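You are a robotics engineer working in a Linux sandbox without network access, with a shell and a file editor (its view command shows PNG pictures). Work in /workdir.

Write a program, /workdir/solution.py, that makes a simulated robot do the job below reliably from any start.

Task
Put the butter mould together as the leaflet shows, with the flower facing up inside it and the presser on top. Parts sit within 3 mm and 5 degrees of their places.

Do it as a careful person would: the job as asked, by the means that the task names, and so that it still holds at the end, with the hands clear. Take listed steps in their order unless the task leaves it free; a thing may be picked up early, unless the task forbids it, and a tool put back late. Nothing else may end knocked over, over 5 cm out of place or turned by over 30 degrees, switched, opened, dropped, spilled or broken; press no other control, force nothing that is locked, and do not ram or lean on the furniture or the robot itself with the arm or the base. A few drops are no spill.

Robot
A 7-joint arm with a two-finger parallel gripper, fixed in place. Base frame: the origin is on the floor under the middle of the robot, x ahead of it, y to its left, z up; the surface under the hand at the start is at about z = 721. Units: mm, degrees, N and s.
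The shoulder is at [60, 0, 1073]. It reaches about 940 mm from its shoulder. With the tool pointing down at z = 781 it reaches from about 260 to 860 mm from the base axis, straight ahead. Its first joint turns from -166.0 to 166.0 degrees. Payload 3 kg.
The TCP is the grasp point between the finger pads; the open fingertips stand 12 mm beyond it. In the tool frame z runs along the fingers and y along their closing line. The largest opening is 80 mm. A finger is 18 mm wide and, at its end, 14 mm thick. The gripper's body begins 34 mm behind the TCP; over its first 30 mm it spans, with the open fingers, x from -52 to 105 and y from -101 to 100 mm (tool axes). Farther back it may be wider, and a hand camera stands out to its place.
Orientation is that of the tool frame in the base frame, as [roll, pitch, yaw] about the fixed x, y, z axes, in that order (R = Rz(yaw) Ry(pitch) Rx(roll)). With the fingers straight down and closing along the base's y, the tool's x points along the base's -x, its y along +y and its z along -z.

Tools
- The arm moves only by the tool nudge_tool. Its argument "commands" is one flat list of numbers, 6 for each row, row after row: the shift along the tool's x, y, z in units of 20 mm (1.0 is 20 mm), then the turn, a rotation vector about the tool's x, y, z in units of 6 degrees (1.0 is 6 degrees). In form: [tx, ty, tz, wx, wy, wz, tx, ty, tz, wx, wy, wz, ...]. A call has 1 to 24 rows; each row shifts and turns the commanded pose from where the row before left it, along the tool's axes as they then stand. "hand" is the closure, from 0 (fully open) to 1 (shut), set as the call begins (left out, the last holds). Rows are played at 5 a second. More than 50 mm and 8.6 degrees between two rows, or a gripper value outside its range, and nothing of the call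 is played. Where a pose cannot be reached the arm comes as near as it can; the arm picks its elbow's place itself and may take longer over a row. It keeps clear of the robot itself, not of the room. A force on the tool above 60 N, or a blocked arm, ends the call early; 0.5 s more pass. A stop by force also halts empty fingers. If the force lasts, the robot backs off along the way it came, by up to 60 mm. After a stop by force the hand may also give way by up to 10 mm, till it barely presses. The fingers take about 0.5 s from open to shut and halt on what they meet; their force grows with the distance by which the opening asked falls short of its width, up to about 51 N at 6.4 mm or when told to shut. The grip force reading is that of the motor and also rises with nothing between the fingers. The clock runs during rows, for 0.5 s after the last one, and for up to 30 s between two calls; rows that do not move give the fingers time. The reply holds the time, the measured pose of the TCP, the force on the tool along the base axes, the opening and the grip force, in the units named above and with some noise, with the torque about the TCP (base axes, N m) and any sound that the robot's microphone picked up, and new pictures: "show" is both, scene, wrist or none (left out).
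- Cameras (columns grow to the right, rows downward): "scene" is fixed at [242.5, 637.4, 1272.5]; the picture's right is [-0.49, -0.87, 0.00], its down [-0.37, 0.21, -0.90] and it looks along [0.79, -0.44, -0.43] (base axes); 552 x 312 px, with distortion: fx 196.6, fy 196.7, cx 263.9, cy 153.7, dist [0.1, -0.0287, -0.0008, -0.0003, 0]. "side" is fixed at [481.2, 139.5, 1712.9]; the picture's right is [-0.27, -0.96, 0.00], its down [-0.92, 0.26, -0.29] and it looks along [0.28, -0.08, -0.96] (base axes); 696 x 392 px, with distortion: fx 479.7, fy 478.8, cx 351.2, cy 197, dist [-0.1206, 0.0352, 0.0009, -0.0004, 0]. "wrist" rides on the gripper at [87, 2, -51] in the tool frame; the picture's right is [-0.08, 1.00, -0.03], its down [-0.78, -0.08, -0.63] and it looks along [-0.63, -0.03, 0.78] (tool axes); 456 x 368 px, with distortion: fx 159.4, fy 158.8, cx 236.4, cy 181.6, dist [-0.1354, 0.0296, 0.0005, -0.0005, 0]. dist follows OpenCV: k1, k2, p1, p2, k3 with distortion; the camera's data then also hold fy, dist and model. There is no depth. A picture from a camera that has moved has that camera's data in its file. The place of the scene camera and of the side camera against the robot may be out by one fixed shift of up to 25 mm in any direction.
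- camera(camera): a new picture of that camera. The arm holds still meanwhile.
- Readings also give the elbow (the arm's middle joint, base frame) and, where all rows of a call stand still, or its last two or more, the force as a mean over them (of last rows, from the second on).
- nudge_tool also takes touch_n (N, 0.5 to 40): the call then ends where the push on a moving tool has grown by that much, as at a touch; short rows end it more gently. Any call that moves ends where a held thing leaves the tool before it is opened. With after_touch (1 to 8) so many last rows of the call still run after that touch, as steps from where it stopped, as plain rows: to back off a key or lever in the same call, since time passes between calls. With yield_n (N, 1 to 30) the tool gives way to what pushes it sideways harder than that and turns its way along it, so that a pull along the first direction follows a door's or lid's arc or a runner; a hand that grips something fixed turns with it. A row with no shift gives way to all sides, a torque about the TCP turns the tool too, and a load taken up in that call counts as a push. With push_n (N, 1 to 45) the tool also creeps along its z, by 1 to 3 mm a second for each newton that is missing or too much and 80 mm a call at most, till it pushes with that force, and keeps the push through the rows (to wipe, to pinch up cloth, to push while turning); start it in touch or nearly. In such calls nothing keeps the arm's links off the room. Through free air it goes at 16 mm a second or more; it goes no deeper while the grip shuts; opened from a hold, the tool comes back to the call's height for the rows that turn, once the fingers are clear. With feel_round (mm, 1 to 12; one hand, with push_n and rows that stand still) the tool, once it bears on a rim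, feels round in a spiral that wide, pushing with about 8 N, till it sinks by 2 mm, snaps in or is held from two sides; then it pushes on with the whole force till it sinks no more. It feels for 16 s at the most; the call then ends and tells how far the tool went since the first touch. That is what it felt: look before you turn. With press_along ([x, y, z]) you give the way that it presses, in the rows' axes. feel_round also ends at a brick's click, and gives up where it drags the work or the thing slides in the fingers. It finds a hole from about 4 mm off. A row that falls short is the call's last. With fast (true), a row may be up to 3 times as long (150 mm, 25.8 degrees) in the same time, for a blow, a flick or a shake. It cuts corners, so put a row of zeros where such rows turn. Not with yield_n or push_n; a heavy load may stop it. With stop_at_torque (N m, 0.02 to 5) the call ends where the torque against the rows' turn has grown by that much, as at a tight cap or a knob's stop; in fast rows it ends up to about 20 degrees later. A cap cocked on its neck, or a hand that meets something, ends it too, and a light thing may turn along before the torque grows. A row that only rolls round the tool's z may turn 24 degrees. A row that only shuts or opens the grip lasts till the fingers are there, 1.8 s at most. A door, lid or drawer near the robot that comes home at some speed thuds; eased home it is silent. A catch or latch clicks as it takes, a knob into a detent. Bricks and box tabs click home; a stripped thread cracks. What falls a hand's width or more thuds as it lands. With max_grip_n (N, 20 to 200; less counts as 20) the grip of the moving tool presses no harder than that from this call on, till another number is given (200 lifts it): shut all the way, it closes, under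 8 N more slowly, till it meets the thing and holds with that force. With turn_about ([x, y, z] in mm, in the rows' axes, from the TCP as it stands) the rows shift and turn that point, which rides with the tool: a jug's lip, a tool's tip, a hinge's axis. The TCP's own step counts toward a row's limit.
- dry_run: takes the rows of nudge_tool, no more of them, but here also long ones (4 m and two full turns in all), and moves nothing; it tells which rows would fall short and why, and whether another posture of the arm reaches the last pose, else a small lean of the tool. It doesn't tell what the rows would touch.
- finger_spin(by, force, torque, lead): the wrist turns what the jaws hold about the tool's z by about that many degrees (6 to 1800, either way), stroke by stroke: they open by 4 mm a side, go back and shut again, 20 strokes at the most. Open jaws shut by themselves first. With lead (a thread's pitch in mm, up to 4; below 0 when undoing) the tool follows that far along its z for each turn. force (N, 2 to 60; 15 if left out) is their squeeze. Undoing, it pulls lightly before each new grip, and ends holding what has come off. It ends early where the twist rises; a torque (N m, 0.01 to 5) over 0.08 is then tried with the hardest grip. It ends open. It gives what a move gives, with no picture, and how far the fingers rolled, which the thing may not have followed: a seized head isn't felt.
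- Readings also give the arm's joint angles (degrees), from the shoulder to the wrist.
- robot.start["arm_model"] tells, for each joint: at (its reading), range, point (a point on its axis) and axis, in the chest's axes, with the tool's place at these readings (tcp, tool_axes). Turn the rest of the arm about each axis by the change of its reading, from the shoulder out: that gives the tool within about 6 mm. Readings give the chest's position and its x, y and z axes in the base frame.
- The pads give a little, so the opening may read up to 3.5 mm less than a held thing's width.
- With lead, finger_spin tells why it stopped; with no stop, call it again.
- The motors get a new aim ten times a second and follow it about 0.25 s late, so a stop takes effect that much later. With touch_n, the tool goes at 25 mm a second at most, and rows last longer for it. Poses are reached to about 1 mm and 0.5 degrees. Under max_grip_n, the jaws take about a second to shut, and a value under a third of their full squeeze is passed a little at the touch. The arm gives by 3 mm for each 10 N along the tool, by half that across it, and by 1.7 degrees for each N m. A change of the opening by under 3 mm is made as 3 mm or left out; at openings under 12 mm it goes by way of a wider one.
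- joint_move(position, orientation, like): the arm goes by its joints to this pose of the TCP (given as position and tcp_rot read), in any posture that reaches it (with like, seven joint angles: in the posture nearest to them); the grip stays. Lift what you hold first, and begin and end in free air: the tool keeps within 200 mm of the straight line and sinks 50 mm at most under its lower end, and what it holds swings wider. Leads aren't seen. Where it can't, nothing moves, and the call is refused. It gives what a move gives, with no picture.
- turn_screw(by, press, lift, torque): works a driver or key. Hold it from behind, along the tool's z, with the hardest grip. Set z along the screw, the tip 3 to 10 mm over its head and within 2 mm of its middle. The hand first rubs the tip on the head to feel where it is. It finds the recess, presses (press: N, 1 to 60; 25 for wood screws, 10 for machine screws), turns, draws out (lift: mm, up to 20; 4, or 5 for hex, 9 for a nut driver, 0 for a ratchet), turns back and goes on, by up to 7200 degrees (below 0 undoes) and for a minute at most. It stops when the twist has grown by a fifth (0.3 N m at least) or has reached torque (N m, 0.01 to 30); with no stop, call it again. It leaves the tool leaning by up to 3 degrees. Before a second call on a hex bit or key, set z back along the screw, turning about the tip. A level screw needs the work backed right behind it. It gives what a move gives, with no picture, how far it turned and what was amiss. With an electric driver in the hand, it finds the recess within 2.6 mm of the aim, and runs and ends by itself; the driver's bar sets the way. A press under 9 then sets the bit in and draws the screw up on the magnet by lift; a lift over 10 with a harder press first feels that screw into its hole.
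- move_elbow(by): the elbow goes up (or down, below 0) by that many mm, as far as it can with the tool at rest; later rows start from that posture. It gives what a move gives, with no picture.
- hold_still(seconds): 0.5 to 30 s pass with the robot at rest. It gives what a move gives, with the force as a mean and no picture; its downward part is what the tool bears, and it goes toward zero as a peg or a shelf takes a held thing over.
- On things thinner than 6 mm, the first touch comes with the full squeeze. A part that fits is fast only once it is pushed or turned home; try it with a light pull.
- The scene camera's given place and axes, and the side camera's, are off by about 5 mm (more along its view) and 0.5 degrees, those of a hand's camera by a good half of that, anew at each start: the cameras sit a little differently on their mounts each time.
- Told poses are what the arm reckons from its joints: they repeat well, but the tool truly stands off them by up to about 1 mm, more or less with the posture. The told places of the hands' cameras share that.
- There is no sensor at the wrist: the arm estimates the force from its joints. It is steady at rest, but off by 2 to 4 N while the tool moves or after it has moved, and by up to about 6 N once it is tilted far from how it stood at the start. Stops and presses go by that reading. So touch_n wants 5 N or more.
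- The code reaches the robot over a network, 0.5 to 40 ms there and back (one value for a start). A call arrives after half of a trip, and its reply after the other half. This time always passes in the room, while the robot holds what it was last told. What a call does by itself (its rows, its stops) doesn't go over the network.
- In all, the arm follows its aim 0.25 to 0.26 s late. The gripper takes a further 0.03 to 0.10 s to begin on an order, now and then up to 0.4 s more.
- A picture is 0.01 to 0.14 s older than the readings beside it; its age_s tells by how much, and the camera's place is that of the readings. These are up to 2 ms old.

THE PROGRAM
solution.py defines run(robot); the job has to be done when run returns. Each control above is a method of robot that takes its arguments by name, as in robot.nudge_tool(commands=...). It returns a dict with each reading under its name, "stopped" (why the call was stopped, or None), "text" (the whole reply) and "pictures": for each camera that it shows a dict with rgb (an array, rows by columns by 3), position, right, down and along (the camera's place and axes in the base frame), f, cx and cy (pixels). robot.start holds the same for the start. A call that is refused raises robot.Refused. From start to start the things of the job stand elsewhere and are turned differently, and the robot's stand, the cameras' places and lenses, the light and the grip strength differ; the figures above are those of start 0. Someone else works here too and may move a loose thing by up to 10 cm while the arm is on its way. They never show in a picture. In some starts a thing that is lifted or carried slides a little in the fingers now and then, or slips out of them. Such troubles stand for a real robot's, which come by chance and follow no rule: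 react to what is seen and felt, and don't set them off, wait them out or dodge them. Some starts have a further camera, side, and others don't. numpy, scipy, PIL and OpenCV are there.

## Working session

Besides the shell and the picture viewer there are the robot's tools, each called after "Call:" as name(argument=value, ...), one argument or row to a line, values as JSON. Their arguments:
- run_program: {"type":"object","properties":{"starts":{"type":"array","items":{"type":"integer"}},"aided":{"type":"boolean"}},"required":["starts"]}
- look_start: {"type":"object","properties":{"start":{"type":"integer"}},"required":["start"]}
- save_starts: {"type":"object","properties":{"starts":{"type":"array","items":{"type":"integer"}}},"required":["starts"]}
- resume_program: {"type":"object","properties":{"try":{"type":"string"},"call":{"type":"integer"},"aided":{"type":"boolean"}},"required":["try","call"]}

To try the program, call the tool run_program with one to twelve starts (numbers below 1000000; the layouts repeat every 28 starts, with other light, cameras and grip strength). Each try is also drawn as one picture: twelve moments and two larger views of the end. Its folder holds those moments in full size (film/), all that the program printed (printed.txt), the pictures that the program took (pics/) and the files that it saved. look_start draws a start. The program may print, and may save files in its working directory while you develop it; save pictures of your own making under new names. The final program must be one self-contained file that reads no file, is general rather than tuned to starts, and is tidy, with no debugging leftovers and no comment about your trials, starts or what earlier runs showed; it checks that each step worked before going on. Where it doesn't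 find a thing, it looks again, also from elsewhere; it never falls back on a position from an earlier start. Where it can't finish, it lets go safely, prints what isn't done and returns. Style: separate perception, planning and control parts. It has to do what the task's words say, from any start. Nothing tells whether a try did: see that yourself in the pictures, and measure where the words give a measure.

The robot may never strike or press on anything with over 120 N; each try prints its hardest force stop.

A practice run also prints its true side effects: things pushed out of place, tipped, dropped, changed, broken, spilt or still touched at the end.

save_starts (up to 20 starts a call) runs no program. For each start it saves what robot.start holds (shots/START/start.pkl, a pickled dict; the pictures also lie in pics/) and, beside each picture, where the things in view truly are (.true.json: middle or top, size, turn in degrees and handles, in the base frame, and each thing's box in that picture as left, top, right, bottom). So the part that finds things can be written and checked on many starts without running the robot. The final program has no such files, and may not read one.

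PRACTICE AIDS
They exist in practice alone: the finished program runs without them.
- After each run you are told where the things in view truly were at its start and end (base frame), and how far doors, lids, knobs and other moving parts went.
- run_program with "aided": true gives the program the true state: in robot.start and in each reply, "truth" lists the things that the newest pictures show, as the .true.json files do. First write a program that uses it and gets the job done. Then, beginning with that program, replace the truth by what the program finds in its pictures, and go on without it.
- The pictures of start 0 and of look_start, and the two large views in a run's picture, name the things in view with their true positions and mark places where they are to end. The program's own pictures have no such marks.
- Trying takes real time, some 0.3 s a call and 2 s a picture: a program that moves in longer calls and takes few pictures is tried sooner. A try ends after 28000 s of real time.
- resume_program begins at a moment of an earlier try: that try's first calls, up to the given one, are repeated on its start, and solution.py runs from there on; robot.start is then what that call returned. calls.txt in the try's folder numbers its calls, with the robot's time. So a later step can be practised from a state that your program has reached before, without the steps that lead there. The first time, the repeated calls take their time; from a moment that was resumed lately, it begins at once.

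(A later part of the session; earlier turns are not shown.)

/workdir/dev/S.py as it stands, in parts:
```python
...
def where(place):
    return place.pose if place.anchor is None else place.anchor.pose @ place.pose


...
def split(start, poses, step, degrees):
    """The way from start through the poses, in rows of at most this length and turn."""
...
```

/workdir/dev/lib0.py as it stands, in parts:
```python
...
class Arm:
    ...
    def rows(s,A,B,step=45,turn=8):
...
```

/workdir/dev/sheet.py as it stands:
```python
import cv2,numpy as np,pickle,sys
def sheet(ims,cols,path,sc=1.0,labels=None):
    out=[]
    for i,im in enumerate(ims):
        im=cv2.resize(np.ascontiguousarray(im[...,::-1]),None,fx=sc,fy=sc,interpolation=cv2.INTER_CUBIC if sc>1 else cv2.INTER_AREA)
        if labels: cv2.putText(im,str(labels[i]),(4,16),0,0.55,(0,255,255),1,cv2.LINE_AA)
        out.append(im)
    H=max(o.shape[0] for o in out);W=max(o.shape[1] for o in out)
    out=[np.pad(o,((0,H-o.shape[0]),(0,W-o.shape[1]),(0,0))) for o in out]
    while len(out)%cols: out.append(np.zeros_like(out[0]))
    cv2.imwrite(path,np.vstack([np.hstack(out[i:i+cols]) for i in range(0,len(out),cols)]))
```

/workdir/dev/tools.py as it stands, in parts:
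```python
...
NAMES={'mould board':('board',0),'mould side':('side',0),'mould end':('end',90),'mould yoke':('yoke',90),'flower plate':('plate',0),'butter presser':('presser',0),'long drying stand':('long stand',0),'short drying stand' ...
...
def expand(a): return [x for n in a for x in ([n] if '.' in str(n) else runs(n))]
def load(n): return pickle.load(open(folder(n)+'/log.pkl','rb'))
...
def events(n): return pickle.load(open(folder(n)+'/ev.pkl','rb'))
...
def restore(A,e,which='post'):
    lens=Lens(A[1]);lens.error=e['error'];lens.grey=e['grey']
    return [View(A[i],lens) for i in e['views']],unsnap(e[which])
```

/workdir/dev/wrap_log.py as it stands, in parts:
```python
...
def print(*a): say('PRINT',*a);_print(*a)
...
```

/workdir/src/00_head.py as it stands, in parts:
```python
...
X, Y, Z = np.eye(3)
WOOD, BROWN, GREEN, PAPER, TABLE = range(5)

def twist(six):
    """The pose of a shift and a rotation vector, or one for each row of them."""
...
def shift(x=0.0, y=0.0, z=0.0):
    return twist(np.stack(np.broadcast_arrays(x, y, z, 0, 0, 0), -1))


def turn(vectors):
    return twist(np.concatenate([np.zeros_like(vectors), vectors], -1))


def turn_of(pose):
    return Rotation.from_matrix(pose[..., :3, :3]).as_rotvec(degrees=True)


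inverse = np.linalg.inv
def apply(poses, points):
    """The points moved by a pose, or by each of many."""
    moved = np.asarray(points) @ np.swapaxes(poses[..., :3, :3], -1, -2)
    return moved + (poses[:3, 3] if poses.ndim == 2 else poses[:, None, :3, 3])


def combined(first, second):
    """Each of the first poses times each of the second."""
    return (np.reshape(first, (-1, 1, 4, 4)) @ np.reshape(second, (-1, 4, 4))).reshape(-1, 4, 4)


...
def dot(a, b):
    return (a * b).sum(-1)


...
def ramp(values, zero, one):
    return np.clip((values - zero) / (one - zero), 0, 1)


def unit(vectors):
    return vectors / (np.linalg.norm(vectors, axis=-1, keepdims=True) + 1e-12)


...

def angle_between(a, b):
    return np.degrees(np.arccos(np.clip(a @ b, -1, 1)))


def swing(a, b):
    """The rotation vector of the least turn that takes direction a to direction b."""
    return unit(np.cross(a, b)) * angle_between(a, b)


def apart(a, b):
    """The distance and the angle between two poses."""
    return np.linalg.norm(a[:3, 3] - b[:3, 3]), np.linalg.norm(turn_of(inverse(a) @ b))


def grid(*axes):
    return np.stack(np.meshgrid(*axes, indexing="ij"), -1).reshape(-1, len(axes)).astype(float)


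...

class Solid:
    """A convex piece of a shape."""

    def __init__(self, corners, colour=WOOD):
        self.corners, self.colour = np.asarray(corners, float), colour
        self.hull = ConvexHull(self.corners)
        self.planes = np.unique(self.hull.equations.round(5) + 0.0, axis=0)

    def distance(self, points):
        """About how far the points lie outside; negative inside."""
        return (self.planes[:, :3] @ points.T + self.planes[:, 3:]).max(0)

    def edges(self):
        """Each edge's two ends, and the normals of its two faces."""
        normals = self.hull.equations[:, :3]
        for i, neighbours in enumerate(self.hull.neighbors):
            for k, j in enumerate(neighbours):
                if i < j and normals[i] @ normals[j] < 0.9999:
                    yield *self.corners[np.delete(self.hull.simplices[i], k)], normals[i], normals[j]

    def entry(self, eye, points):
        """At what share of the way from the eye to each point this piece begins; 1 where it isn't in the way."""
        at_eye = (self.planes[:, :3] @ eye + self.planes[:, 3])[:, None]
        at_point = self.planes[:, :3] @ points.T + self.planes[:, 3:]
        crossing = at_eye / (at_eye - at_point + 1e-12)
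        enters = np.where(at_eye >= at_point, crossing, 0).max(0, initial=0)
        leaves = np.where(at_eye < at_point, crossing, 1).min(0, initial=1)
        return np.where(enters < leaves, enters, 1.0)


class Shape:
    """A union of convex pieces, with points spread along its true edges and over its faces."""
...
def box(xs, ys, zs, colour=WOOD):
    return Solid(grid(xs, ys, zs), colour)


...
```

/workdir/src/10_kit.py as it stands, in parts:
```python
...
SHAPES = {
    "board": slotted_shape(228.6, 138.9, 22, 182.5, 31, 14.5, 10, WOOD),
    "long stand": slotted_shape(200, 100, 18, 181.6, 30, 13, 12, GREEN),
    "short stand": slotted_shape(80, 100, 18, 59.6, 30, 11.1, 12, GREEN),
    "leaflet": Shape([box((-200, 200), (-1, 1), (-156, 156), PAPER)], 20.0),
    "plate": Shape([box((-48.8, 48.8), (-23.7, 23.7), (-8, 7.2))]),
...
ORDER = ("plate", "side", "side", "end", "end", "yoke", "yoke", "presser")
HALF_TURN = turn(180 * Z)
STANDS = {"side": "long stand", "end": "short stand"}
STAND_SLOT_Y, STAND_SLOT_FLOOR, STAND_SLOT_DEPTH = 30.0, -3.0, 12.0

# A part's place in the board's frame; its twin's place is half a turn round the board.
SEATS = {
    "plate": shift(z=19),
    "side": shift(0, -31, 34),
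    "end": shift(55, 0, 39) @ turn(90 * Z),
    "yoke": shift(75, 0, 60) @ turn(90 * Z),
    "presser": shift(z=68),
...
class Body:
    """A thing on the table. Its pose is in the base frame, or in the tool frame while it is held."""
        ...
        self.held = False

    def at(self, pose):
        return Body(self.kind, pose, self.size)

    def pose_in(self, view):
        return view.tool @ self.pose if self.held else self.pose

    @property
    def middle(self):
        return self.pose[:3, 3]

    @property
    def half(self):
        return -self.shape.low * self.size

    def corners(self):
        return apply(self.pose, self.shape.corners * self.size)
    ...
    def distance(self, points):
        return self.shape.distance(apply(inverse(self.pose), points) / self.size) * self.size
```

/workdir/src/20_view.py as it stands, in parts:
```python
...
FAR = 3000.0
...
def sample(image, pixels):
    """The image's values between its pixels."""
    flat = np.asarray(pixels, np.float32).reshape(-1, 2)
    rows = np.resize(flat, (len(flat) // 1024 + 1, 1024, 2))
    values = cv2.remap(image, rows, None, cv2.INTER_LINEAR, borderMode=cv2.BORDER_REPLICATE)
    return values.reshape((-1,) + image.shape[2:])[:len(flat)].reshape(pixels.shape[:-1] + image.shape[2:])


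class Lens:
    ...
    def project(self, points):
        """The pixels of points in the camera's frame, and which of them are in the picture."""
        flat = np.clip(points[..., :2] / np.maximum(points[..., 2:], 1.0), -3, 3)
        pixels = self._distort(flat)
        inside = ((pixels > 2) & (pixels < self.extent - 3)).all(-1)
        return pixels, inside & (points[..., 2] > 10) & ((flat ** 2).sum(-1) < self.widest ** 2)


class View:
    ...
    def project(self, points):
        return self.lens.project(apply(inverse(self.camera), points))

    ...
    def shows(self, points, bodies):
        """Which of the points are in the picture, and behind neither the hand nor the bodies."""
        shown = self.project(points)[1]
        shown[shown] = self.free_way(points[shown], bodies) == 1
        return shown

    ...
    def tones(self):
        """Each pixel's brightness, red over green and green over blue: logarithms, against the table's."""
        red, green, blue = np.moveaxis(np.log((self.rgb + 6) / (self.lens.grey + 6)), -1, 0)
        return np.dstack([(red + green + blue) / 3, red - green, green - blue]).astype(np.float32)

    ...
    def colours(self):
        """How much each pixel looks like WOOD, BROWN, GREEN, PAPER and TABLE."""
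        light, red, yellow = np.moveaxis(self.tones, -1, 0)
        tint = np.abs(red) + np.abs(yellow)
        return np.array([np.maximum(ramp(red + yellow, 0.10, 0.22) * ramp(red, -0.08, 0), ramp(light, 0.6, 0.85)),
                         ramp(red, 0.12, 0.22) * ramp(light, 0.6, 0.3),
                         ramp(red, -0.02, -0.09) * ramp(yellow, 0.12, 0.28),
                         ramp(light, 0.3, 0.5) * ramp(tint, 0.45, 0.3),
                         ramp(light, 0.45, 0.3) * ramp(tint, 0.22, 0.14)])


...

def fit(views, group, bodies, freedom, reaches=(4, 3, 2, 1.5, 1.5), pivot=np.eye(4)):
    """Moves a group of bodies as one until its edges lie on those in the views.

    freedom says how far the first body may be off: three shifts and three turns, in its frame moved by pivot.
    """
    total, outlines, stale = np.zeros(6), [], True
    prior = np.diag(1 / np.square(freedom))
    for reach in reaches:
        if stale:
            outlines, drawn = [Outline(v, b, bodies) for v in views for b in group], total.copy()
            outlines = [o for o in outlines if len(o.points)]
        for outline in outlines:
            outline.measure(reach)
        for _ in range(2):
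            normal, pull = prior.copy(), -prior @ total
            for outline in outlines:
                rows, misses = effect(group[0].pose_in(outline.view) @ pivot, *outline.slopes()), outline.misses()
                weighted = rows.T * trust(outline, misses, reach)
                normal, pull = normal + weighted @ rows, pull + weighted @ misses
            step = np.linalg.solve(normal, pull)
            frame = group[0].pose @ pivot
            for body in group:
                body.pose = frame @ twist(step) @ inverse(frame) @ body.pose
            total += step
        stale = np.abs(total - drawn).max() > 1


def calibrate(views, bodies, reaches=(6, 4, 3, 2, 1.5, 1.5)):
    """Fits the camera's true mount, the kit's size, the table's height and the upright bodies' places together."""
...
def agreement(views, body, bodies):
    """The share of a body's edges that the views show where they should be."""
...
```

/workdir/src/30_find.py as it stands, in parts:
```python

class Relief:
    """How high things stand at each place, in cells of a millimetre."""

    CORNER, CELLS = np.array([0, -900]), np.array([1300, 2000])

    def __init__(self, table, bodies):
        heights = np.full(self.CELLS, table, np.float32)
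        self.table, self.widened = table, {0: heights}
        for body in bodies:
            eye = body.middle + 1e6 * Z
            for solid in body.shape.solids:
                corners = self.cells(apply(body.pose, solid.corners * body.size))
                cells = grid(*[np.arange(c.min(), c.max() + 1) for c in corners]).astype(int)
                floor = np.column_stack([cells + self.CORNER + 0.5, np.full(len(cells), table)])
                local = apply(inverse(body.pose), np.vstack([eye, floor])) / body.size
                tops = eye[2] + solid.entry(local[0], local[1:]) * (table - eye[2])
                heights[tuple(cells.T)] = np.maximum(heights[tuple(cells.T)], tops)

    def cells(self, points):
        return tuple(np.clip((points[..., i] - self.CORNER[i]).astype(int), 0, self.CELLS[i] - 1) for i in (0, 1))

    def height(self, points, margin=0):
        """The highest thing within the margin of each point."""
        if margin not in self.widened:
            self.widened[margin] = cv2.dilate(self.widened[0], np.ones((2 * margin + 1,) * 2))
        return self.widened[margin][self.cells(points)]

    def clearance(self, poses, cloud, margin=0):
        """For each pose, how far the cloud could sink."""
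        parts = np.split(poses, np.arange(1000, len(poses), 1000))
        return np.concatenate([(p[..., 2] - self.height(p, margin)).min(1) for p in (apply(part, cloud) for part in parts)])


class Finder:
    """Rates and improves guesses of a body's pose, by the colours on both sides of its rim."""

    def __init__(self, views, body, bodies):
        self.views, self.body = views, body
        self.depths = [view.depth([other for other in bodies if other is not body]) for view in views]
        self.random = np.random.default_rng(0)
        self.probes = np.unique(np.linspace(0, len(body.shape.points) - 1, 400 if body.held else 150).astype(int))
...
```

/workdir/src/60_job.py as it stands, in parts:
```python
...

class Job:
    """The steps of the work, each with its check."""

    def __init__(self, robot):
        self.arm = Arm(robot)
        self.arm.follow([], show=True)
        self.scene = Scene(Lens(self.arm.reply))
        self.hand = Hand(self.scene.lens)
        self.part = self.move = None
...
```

View /workdir/v/a.png

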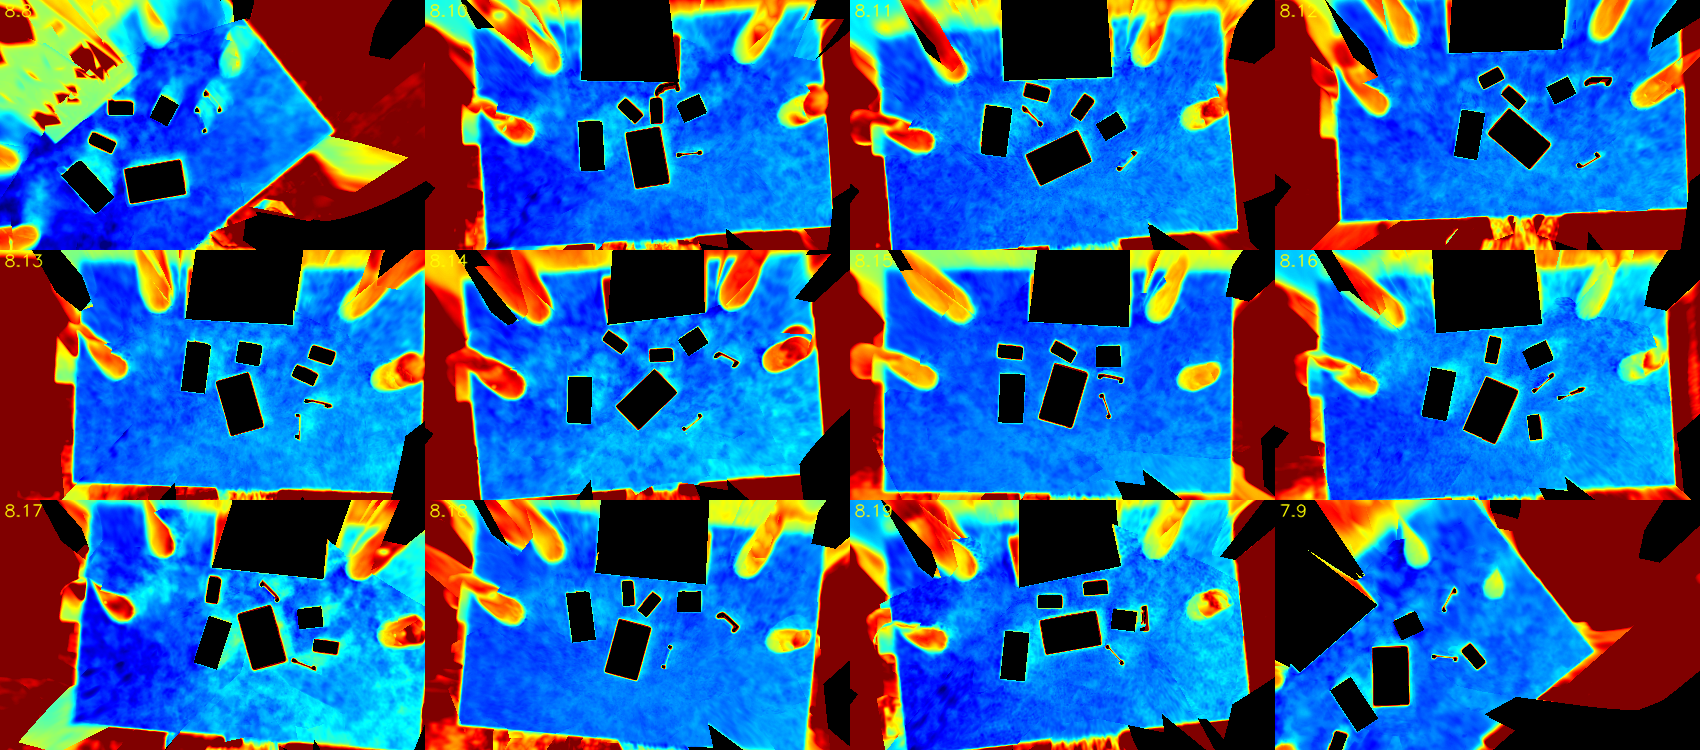

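```bash
cd /workdir && python3 - <<'E'
s=open('src/00_head.py').read()
s=s.replace('''def angle_between(a, b):
    return np.degrees(np.arccos(np.clip(a @ b, -1, 1)))
''','''def angle_between(a, b):
    return np.degrees(np.arccos(np.clip(dot(a, b), -1, 1)))
''')
s=s.replace('''    return unit(np.cross(a, b)) * angle_between(a, b)
''','''    return unit(np.cross(a, b + 1e-5 * Y)) * angle_between(a, b)[..., None]
''')
s=s.replace("WOOD, BROWN, GREEN, PAPER, TABLE = range(5)","WOOD, BROWN, GREEN, PAPER = range(4)")
s=s.replace('''class Solid:''','''def thinned(rows, count):
    return rows[np.unique(np.linspace(0, len(rows) - 1, count).astype(int))]


def in_batches(function, rows, size=1000):
    return np.concatenate([function(some) for some in np.split(rows, np.arange(size, len(rows), size))])


class Solid:''')
open('src/00_head.py','w').write(s)

s=open('src/10_kit.py').read()
s=s.replace('''Shape([box((-200, 200), (-1, 1), (-156, 156), PAPER)], 20.0)''','''Shape([Solid(apply(turn(-36 * X), grid((-200, 200), (-1, 1), (-156, 156))), PAPER)], 20.0)''')
s=s.replace('''# A part's place in the board's frame;''','''# The directions of a part that point up in the ways that it can lie, the upright way first.
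UPS = {"plate": [Z, Y, X], "side": [Z, Y, X], "end": [Z, Y], "yoke": [Z, Y, -Z, X],
       "presser": [Z, unit(Y - 0.16 * Z), unit(X - 0.56 * Z)]}

# A part's place in the board's frame;''')
s=s.replace('''    @property
    def middle(self):''','''    def pivot(self, poses):
        """From the body in these poses to the axes in which it may stray: level ones, or the tool's if it is held."""
        return inverse(poses) if self.held else turn(swing(Z, poses[..., 2, :3]))

    @property
    def middle(self):''')
open('src/10_kit.py','w').write(s)

s=open('src/20_view.py').read()
s=s.replace('''def fit(views, group, bodies, freedom, reaches=(4, 3, 2, 1.5, 1.5), pivot=np.eye(4)):''','''def fit(views, group, bodies, freedom, reaches=(4, 3, 2, 1.5, 1.5)):''')
s=s.replace('''three shifts and three turns, in its frame moved by pivot.
    """
    total, outlines, stale = np.zeros(6), [], True
    prior = np.diag(1 / np.square(freedom))''','''three shifts and three turns.
    """
    total, outlines, stale = np.zeros(6), [], True
    prior, pivot = np.diag(1 / np.square(freedom)), group[0].pivot(group[0].pose)''')
s=s.replace('''like WOOD, BROWN, GREEN, PAPER and TABLE.''','''like WOOD, BROWN, GREEN and PAPER.''')
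s=s.replace('''ramp(light, 0.3, 0.5) * ramp(tint, 0.45, 0.3),
                         ramp(light, 0.45, 0.3) * ramp(tint, 0.22, 0.14)])''','''ramp(light, 0.15, 0.35) * ramp(tint, 0.5, 0.35)])''')
open('src/20_view.py','w').write(s)

open('src/30_find.py','w').write('''

class Relief:
    """How high things stand at each place, in cells of a millimetre."""

    CORNER, CELLS = np.array([0, -900]), np.array([1300, 2000])

    def __init__(self, table, bodies):
        heights = table.heights()
        self.widened = {0: heights}
        for body in bodies:
            eye = body.middle + 1e6 * Z
            for solid in body.shape.solids:
                corners = self.cells(apply(body.pose, solid.corners * body.size))
                cells = grid(*[np.arange(c.min(), c.max() + 1) for c in corners]).astype(int)
                floor = np.column_stack([cells + self.CORNER + 0.5, np.full(len(cells), table.height)])
                local = apply(inverse(body.pose), np.vstack([eye, floor])) / body.size
                tops = eye[2] + solid.entry(local[0], local[1:]) * (table.height - eye[2])
                heights[tuple(cells.T)] = np.maximum(heights[tuple(cells.T)], tops)

    def cells(self, points):
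        return tuple(np.clip((points[..., i] - self.CORNER[i]).astype(int), 0, self.CELLS[i] - 1) for i in (0, 1))

    def height(self, points, margin=0):
        """The highest thing within the margin of each point."""
        if margin not in self.widened:
            self.widened[margin] = cv2.dilate(self.widened[0], np.ones((2 * margin + 1,) * 2))
        return self.widened[margin][self.cells(points)]

    def clearance(self, poses, cloud, margin=0):
        """For each pose, how far the cloud could sink."""
        def least(some):
            points = apply(some, cloud)
            return (points[..., 2] - self.height(points, margin)).min(1)
        return in_batches(least, poses)


class Table:
    """The table's height, how far it extends, and where things that are not of the kit stand on it."""

    STEP, CLUTTER_HEIGHT = 5, 175.0

    def __init__(self, height):
        self.height = height
        self.top = self.clutter = np.zeros(Relief.CELLS // self.STEP, np.uint8)

    def points(self):
        return grid(*[c + np.arange(0, n, self.STEP) for c, n in zip(Relief.CORNER, Relief.CELLS)], [self.height])

    def spots(self, border=0):
        """Points all over the top, this far from its edge at least."""
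        return self.points()[cv2.erode(self.top, self.disc(border)).ravel() > 0]

    def heights(self):
        clutter = cv2.resize(self.clutter, None, None, self.STEP, self.STEP, cv2.INTER_NEAREST)
        return clutter * np.float32(self.CLUTTER_HEIGHT) + np.float32(self.height)

    def disc(self, radius):
        return cv2.getStructuringElement(cv2.MORPH_ELLIPSE, (2 * radius // self.STEP + 1,) * 2)

    def grey(self, views):
        """The table's colour, which is the coolest in front of the robot."""
        points = self.points()[::11]
        points = points[np.abs(np.linalg.norm(points[:, :2], axis=1) - 600) < 200]
        colours = np.vstack([sample(view.rgb, view.project(points[view.shows(points, [])])[0]) for view in views])
        warmth = (colours[:, 0] + 6) / (colours[:, 2] + 6)
        return np.median(colours[warmth <= np.quantile(warmth, 0.6)], axis=0)

    def chart(self, views, bodies):
        points = self.points()
        warmth = np.full(len(points), np.inf)
        for view in views:
            shown = view.shows(points, bodies)
            picture = cv2.GaussianBlur(view.tones[..., 1] + view.tones[..., 2], (0, 0), 1.5)
            warmth[shown] = np.minimum(warmth[shown], sample(picture, view.project(points[shown])[0]))
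        bare = np.abs(warmth) < 0.1
        warmth = (warmth - points @ np.linalg.lstsq(points[bare], warmth[bare], rcond=None)[0]).reshape(self.top.shape)
        bare, taken = (cv2.morphologyEx(mask.astype(np.uint8), cv2.MORPH_OPEN, self.disc(20))
                       for mask in (warmth < 0.07, np.isfinite(warmth) & (warmth > 0.08)))
        patches = sorted(cv2.findContours(bare, cv2.RETR_EXTERNAL, cv2.CHAIN_APPROX_SIMPLE)[0], key=cv2.contourArea)
        self.top = cv2.fillPoly(np.zeros_like(bare), [cv2.convexHull(patch) for patch in patches[-1:]], 1)
        self.clutter = cv2.dilate(cv2.morphologyEx(taken & self.top, cv2.MORPH_OPEN, self.disc(20)), self.disc(20))


class Finder:
    """Makes, rates and improves guesses of a body's pose, by the colours in it and on both sides of its rim."""

    def __init__(self, views, body, bodies):
        self.views, self.body = views, body
        self.depths = [view.depth([other for other in bodies if other is not body]) for view in views]
        self.random = np.random.default_rng(0)
        self.probes = thinned(np.arange(len(body.shape.points)), 400 if body.held else 150)
        self.radius = np.linalg.norm(body.half)
        self.blur = np.clip(self.radius / 12, 4, 14)

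    def tinge(self, points, colours):
        """How much the points have their colours, in the views where nothing known hides them."""
        total = count = 0.0
        for view, depth in zip(self.views, self.depths):
            pixels, shown = view.project(points)
            at = tuple((pixels * shown[:, None] + 0.5).astype(int).T[::-1])
            shown &= depth[at] > np.linalg.norm(points - view.eye, axis=1)
            total, count = total + shown * view.colours[(colours, *at)], count + shown
        return total / (count + 0.2)

    def scatter(self, relief, spots, ups, count):
        """Random poses at the spots with one of these directions up, let down onto what is there."""
        shape, size = self.body.shape, self.body.size
        spots = self.random.choice(spots, count) + self.random.uniform(-0.5, 0.5, (count, 3)) * Table.STEP
        poses = turn(np.outer(self.random.uniform(0, 360, count), Z)) @ self.random.choice(turn(swing(np.array(ups), Z)), count)
        poses[:, :3, 3] = spots
        poses[:, 2, 3] -= relief.clearance(poses, np.vstack([thinned(shape.corners, 24), thinned(shape.points, 70)]) * size)
        core = thinned(np.arange(len(shape.skin)), 11)

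        def filled(some):
            points = apply(some, (shape.skin - 4 * shape.skin_normals)[core] * size)
            colours = np.tile(shape.skin_colours[core], len(some))
            return self.tinge(points.reshape(-1, 3), colours).reshape(points.shape[:2]).mean(1)
        return poses[in_batches(filled, poses) > 0.45]

    def rate(self, poses, blur=0.0):
        """For each pose, the share of the rim that the views bear out to within blur."""
        def share(some):
            borne, due = sum(self._rim(view, depth, some, blur) for view, depth in zip(self.views, self.depths))
            return borne / (due + 4)
        return in_batches(share, poses)

    def _rim(self, view, depth, poses, blur):
        shape, lens = self.body.shape, view.lens
        points, a, b = shape.points[self.probes] * self.body.size, shape.normals_a[self.probes], shape.normals_b[self.probes]
        poses = inverse(view.camera) @ (view.tool @ poses if self.body.held else poses)
        eyes = -np.einsum("nji,nj->ni", poses[:, :3, :3], poses[:, :3, 3])
        n, k = np.nonzero((eyes @ a.T - dot(points, a)) * (eyes @ b.T - dot(points, b)) < 0)
        rays = points[k] - eyes[n]
        far = np.sqrt(dot(rays, rays))
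        out = np.cross(shape.tangents[self.probes][k], rays)
        length = np.sqrt(dot(out, out)) + 1e-9
        out *= (np.sign(dot(out, (a + b)[k])) * np.maximum(blur, 1.5 * far / lens.focal[0]) / length)[:, None]
        rays, out = (np.einsum("nij,nj->ni", poses[n, :3, :3], v) for v in (rays, out))
        (inner, inner_shown), (outer, outer_shown) = lens.project(rays - out), lens.project(rays + out)
        shown = inner_shown & outer_shown
        inner, outer = (tuple((pixels[shown] + 0.5).astype(int).T[::-1]) for pixels in (inner, outer))
        colour = shape.colours[self.probes][k[shown]]
        step = (view.tones[inner] - view.tones[outer]) * (1, 2, 2)
        evidence = view.colours[(colour, *inner)] * ramp(np.sqrt(dot(step, step)), 0.08, 0.45)
        evidence *= 1 - 0.35 * view.colours[(colour, *outer)] * (depth[outer] == FAR)
        weight = (length / far)[shown] * (depth[inner] > far[shown] - 4)
        return np.array([np.bincount(n[shown], w, len(poses)) for w in (weight * evidence, weight)])

    def peaks(self, poses, count):
        """The best of the poses, no two of them alike."""
        poses = poses[np.argsort(-self.rate(poses, self.blur))[:2000]]
        marks = np.hstack([poses[:, :3, 3], np.abs(poses[:, :3, :3]) @ self.body.half])
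        left = np.ones(len(poses), bool)
        for _ in range(count):
            if left.any():
                best = left.argmax()
                left &= np.linalg.norm(marks - marks[best], axis=1) > 2.5 * self.blur
                yield poses[best]

    def improve(self, pose, spread, blurs, count=150):
        """The best pose that is found from this one by random steps, which shrink with the blur."""
        poses, pivot = pose[None], self.body.pivot(pose)
        for blur in blurs:
            best = poses[np.argsort(-self.rate(poses, blur))[:count // 25]]
            leaps = twist(self.random.normal(size=(count, 6)) * spread * blur / blurs[0])
            poses = np.vstack([best, np.resize(best, leaps.shape) @ pivot @ leaps @ inverse(pivot)])
        return poses[self.rate(poses, blurs[-1]).argmax()]

    def best(self, poses, freedom, count):
        """The two best poses that can be reached from so many peaks among these."""
        spread = np.where(np.array(freedom) > 1, np.repeat([self.blur, np.degrees(self.blur / self.radius)], 3), 0)
        blurs = self.blur * np.array([1, 0.8, 0.6, 0.45, 0.3])
        found = np.array([self.improve(pose, spread, blurs) for pose in self.peaks(poses, count)]).reshape(-1, 4, 4)
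        return found[np.argsort(-self.rate(found, blurs[-1]))[:2]]


def carry(group, pose):
    """Moves a group of bodies as one, so that the first has this pose."""
    change = pose @ inverse(group[0].pose)
    for body in group:
        body.pose = change @ body.pose


def quality_of(finder, bodies):
    return (finder.rate(finder.body.pose[None])[0] + agreement(finder.views, finder.body, bodies)) / 2


def track(views, group, bodies, freedom):
    """Finds a group of bodies again near where it was. Returns how well the views bear out its first body."""
    first = group[0]
    finder, results = Finder(views, first, bodies), []
    for guess, bonus in ((first.pose, 0.04), (finder.improve(first.pose, 1.5 * np.array(freedom), (4, 3, 2, 1.2), 300), 0)):
        if not results or max(apart(guess, results[0][2])) > 1.5:
            carry(group, guess)
            fit(views, group, bodies, freedom)
            quality = quality_of(finder, bodies)
            results.append((quality + bonus, quality, first.pose))
    _, quality, pose = max(results, key=lambda result: result[0])
    carry(group, pose)
    return quality
''')

open('src/35_scene.py','w').write('''

# How far a body may be from where it is thought to be: three shifts and three turns.
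ON_TABLE = (3, 3, 0.05, 0.005, 0.005, 2)
IN_SLOT = (2, 2, 0.3, 1.5, 0.1, 1.5)
IN_MOULD = (1, 1, 1, 1, 1, 1)
IN_HAND = (2, 0.4, 2, 0.3, 2, 0.4)
ANYHOW = (3, 3, 3, 3, 3, 3)
SEEN, WELL_SEEN = 0.45, 0.7


class Scene:
    """What is known of the things on the table."""

    KIT = ("board", "leaflet", "long stand", "side", "side", "short stand", "end", "end", "presser", "plate", "yoke", "yoke")

    def __init__(self, lens):
        self.lens, self.table, self.bodies, self.mould = lens, Table(721.0), [], []

    def all(self, kind):
        return [body for body in self.bodies if body.kind == kind]

    def loose(self, kind):
        return [body for body in self.all(kind) if body not in self.mould]

    def missing(self):
        return [kind for i, kind in enumerate(self.KIT) if self.KIT[:i + 1].count(kind) > len(self.all(kind))]

    @property
    def board(self):
        return self.all("board")[0]

    @property
    def size(self):
        return self.board.size if self.all("board") else 0.96

    def relief(self, *left_out):
        return Relief(self.table, [body for body in self.bodies if body not in left_out and not body.held])

    def slots(self, kind):
        """The poses in which this kind of part stands in its stand, with its +y face outward."""
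        slot = shift(0, STAND_SLOT_Y * self.size, (STAND_SLOT_FLOOR + SHAPES[kind].high[2]) * self.size)
        return combined([stand.pose for stand in self.all(STANDS.get(kind))], [slot, HALF_TURN @ slot])

    def guesses(self, finder):
        """Poses in which a missing body may be, in groups from the likeliest on, each with its freedom."""
        body, relief = finder.body, self.relief()
        yield [pose for pose in self.slots(body.kind) if relief.height(pose[:3, 3]) < pose[2, 3]], IN_SLOT
        spots = self.table.spots()
        spots = spots[relief.height(spots, 3) < self.table.height + 1]
        core = min(body.shape.solids, key=lambda solid: solid.distance(np.zeros((1, 3)))[0])
        poses = []
        for up in UPS.get(body.kind, [Z]):
            likely = spots[finder.tinge(spots - (body.shape.corners @ up).min() * body.size * Z, core.colour) > 0.45]
            if len(likely):
                count = int(np.clip(len(likely) * 1000 / finder.blur ** 2, 1000, 30000))
                poses += list(finder.best(finder.scatter(relief, likely, [up], count), ON_TABLE, 3))
        yield poses, ON_TABLE

    def search(self, views, kind):
        """Looks for one more body of this kind, and adds it if it is found."""
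        body = Body(kind, np.eye(4), 1.05 if kind == "leaflet" else self.size)
        finder, found = Finder(views, body, self.bodies), [(0.0, body.pose)]
        for poses, freedom in self.guesses(finder):
            for body.pose in poses:
                fit(views, [body], self.bodies, freedom)
                found.append((quality_of(finder, self.bodies), body.pose))
            quality, body.pose = max(found, key=lambda entry: entry[0])
            if quality > WELL_SEEN:
                break
        self.found = found
        if quality > 0.2:
            self.bodies.append(body)
        return quality

    def seats(self, kind):
        """The places of this kind of part in the board's frame, each in every way that the part fits it."""
        seat = SEATS[kind].copy()
        seat[:3, 3] *= self.size
        twins = [seat, HALF_TURN @ seat][:ORDER.count(kind)]
        return combined(twins, [np.eye(4)] if kind == "side" else [np.eye(4), HALF_TURN])

    def misfit(self, part):
        """How a part lies off its nearest seat: three shifts and three turns, in its own frame."""
        offs = inverse(self.board.pose @ self.seats(part.kind)) @ part.pose
        offs = np.hstack([offs[:, :3, 3], turn_of(offs)])
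        return offs[np.linalg.norm(offs, axis=1).argmin()]
''')
s=open('src/60_job.py').read()
s=s[s.index('class Job'):]
open('src/60_job.py','w').write('\n\n'+s)
E
cat > dev/det.py <<'E'
from tools import *
import time
for n in expand(sys.argv[1:]):
    A,E=load(n),events(n);e=[e for e in E if e['what']=='survey'][0]
    V,B=restore(A,e);lens=V[0].lens;lens.error=np.eye(4)
    t0=time.process_time();sc=Scene(lens);lens.grey=sc.table.grey(V[:3]);sc.table.chart(V[:3],[]);sc.table.clutter=sc.table.clutter*0
    out=[]
    def rep(k,q):
        b=sc.bodies[-1];c=[o for o in B if o.kind==k]
        d=lambda p:min([np.linalg.norm((o.middle-p[:3,3])) for o in c],default=-1)
        wrong=max([x for x,p in sc.found if d(p)>12 or p[2,2]<.9],default=0)
        out.append(f'{k[:5]} {q:.2f}/{wrong:.2f}'+(f' [{d(b.pose):.0f}]' if d(b.pose)>2.5 or b.kind!=k else '')+(' TILT' if b.pose[2,2]<.9 else ''))
    rep('board',sc.search(V[:3],'board'))
    calibrate(V[:3],sc.bodies,(10,7,5,3,2));calibrate(V[:6],sc.bodies);sc.table.height=sc.board.middle[2]-sc.board.half[2]
    out.append(f'dz {sc.board.middle[2]-B[0].middle[2]:.1f} ds {(sc.size/B[0].size-1)*100:.1f}')
    for k in sc.missing(): rep(k,sc.search(V[:6],k))
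    print(n,*out,f'{time.process_time()-t0:.0f}s')
E
cd dev; (python3 det.py 6 7 > /tmp/a.txt 2>&1 & python3 det.py 8 > /tmp/b.txt 2>&1; wait); tail -n 12 /tmp/a.txt /tmp/b.txt
```

```text
Still running in the background as job /tmp/bash_jobs.1000/13d9e5901a13 (pid 2933).
```

```bash
top -b -n1 | head -12; cat /tmp/a.txt /tmp/b.txt; env | grep -i thread
```

```text
top - 00:32:25 up  1:08,  0 users,  load average: 2.46, 2.14, 1.36
Tasks: 77 total, 2 running, 75 sleep, 0 d-sleep, 0 stopped, 0 zombie
%Cpu(s): 50.0 us,  2.4 sy,  0.0 ni, 47.6 id,  0.0 wa,  0.0 hi,  0.0 si,  0.0 st 
MiB Mem :   3987.2 total,   2838.5 free,    600.8 used,    775.1 buff/cache     
MiB Swap:      0.0 total,      0.0 free,      0.0 used.   3386.4 avail Mem 

  PID USER      PR  NI    VIRT    RES    SHR S  %CPU  %MEM     TIME+ COMMAND
 2939 agent     20   0  705100 254100  50736 R 104.3   6.2  10:01.46 python3.13
    1 root      10 -10   65440  13412  10048 S   0.0   0.3   0:13.57 process_a+
    2 root      20   0       0      0      0 S   0.0   0.0   0:00.00 kthreadd
    3 root      20   0       0      0      0 S   0.0   0.0   0:00.00 pool_work+
    4 root       0 -20       0      0      0 I   0.0   0.0   0:00.00 kworker/R+
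6.0 board 0.79/0.39 dz 0.1 ds -0.0 leafl 0.37/0.37 [529] long  0.54/0.54 [26] side 0.61/0.61 [27] side 0.59/0.59 [555] TILT short 0.79/0.00 end 0.95/0.00 end 0.92/0.00 press 0.87/0.64 plate 0.91/0.70 yoke 0.94/0.76 yoke 0.93/0.66 99s
7.1 board 0.67/0.00 [9] dz 4.8 ds -1.1 leafl 0.69/0.00 [8] long  0.31/0.31 [463] side 0.51/0.47 [3] side 0.57/0.55 [8] short 0.43/0.43 [474] end 0.69/0.69 [392] end 0.68/0.68 [330] press 0.85/0.44 [5] plate 0.92/0.69 [5] yoke 0.92/0.71 [5] yoke 0.88/0.71 [5] 100s
7.3 board 0.77/0.00 [10] dz -3.5 ds 0.3 leafl 0.71/0.00 long  0.74/0.00 [4] side 0.92/0.00 [4] side 0.90/0.00 [4] short 0.81/0.00 [4] end 0.96/0.00 [4] end 0.92/0.00 [4] press 0.86/0.48 [4] plate 0.93/0.67 [4] yoke 0.95/0.70 [4] yoke 0.94/0.71 [3] 46s
7.4 board 0.59/0.59 [12] dz -4.4 ds 0.4 leafl 0.63/0.63 [26] long  0.27/0.27 [440] side 0.57/0.41 [10] side 0.57/0.53 [11] short 0.69/0.69 [455] end 0.64/0.64 [170] TILT end 0.62/0.62 [233] TILT press 0.44/0.44 [407] plate 0.71/0.71 [159] TILT yoke 0.92/0.68 [4] yoke 0.51/0.51 [613] 96s
7.5 board 0.74/0.00 [9] dz 1.3 ds -0.1 leafl 0.69/0.69 [15] long  0.72/0.00 side 0.89/0.00 side 0.88/0.00 short 0.79/0.00 end 0.93/0.00 end 0.92/0.00 press 0.89/0.58 plate 0.93/0.71 yoke 0.94/0.70 yoke 0.95/0.69 69s
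7.7 board 0.75/0.00 [4] dz 0.1 ds 0.1 leafl 0.72/0.72 [27] long  0.42/0.42 [473] side 0.61/0.49 [8] side 0.69/0.49 [6] short 0.35/0.35 [26] end 0.67/0.67 [487] end 0.69/0.69 [121] TILT press 0.73/0.60 [10] plate 0.90/0.70 yoke 0.94/0.74 yoke 0.91/0.74 89s
7.9 board 0.66/0.00 [8] dz -1.6 ds 0.2 leafl 0.84/0.00 [4] long  0.38/0.38 [416] side 0.54/0.42 [8] side 0.53/0.53 [8] short 0.43/0.43 [396] end 0.68/0.68 [290] TILT end 0.63/0.63 [198] press 0.68/0.43 [8] plate 0.88/0.74 yoke 0.94/0.74 yoke 0.40/0.40 [162] TILT 79s
```

```bash
pkill -f det.py; cd /workdir && python3 - <<'E'
s=open('dev/tools.py').read()
s="import os\nfor _k in ('OMP_NUM_THREADS','OPENBLAS_NUM_THREADS'): os.environ[_k]='1'\n"+s+'''
def true_things(A,upto=None):
    out=[]
    for r in A[:upto][::-1]:
        for t in r.get('truth',[]):
            k='leaflet' if t['name']=='butter mould leaflet' else NAMES.get(t['name'],[0])[0]
            if k and not any(o[0]==k and np.linalg.norm(o[1]-t['centre'])<20 for o in out) and sum(o[0]==k for o in out)<max(1,ORDER.count(k)): out.append((k,np.array(t['centre'],float),t))
    return out
'''
open('dev/tools.py','w').write(s)
s=open('src/30_find.py').read()
s=s.replace("        return total / (count + 0.2)\n","        return np.minimum(np.where(colours == GREEN, 2.5, 1) * total / (count + 0.2), 1)\n")
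s=s.replace('''in the views where nothing known hides them."""''','''in the views where nothing known hides them.

        Green counts for more, as the stands are largely hidden by the parts in them.
        """''')
open('src/30_find.py','w').write(s)
s=open('dev/det.py').read()
s=s.replace("c=[o for o in B if o.kind==k]","c=[o[1] for o in true_things(A,e['views'][-1]+1) if o[0]==k]").replace("(o.middle-p[:3,3])","(o-p[:3,3])[:2]").replace("print(n,*out,f'{time.process_time()-t0:.0f}s')","print(n,*out,f'{time.process_time()-t0:.0f}s',flush=True)")
open('dev/det.py','w').write(s)
E
cd dev; timeout 500 python3 -m cProfile -s cumtime det.py 7.4 | grep -v "^$" | head -34 | cut -c1-330
```

```text
7.4 board 0.59/0.00 [7] dz -4.4 ds 0.4 leafl 0.63/0.63 [22] long  0.63/0.00 side 0.89/0.00 side 0.89/0.00 short 0.73/0.00 end 0.95/0.00 end 0.91/0.00 press 0.84/0.43 plate 0.82/0.70 yoke 0.94/0.69 yoke 0.92/0.68 48s
         3692262 function calls (3677616 primitive calls) in 48.528 seconds
   Ordered by: cumulative time
   ncalls  tottime  percall  cumtime  percall filename:lineno(function)
    380/1    0.003    0.000   48.533   48.533 {built-in method builtins.exec}
        1    0.000    0.000   48.533   48.533 det.py:1(<module>)
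       12    0.001    0.000   46.739    3.895 S.py:889(search)
       32    0.011    0.000   42.733    1.335 S.py:874(guesses)
      438    0.007    0.000   41.816    0.095 S.py:118(in_batches)
     2175    0.024    0.000   37.975    0.017 {built-in method builtins.sum}
       18    0.001    0.000   37.703    2.095 S.py:798(best)
      402    0.001    0.000   37.697    0.094 S.py:749(rate)
      627    0.005    0.000   37.684    0.060 S.py:751(share)
     4260    0.037    0.000   37.667    0.009 S.py:752(<genexpr>)
     3633    9.337    0.003   37.630    0.010 S.py:756(_rim)
       72    0.006    0.000   31.084    0.432 S.py:778(peaks)
    21071    3.528    0.000   14.448    0.001 S.py:409(project)
   118027   11.712    0.000   11.712    0.000 {method 'reduce' of 'numpy.ufunc' objects}
    10899    5.274    0.000    8.322    0.001 S.py:767(<genexpr>)
    49627    0.027    0.000    7.858    0.000 {method 'sum' of 'numpy.ndarray' objects}
    49627    0.016    0.000    7.831    0.000 _methods.py:49(_sum)
       54    0.019    0.000    6.578    0.122 S.py:789(improve)
    23486    0.258    0.000    5.010    0.000 S.py:62(dot)
    21112    4.340    0.000    4.652    0.000 S.py:400(_distort)
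       18    0.051    0.003    4.222    0.235 S.py:734(scatter)
      503    0.857    0.002    3.827    0.008 S.py:721(tinge)
    14583    0.011    0.000    3.774    0.000 einsumfunc.py:1057(einsum)
    14583    3.763    0.000    3.763    0.000 {built-in method numpy._core._multiarray_umath.c_einsum}
      485    0.011    0.000    3.433    0.007 S.py:743(filled)
    13805    0.025    0.000    3.422    0.000 S.py:434(project)
    21071    0.016    0.000    3.118    0.000 {method 'all' of 'numpy.ndarray' objects}
    21093    0.008    0.000    3.102    0.000 _methods.py:66(_all)
       42    0.033    0.001    2.703    0.064 S.py:554(fit)
      720    0.067    0.000    2.412    0.003 S.py:485(__init__)
```

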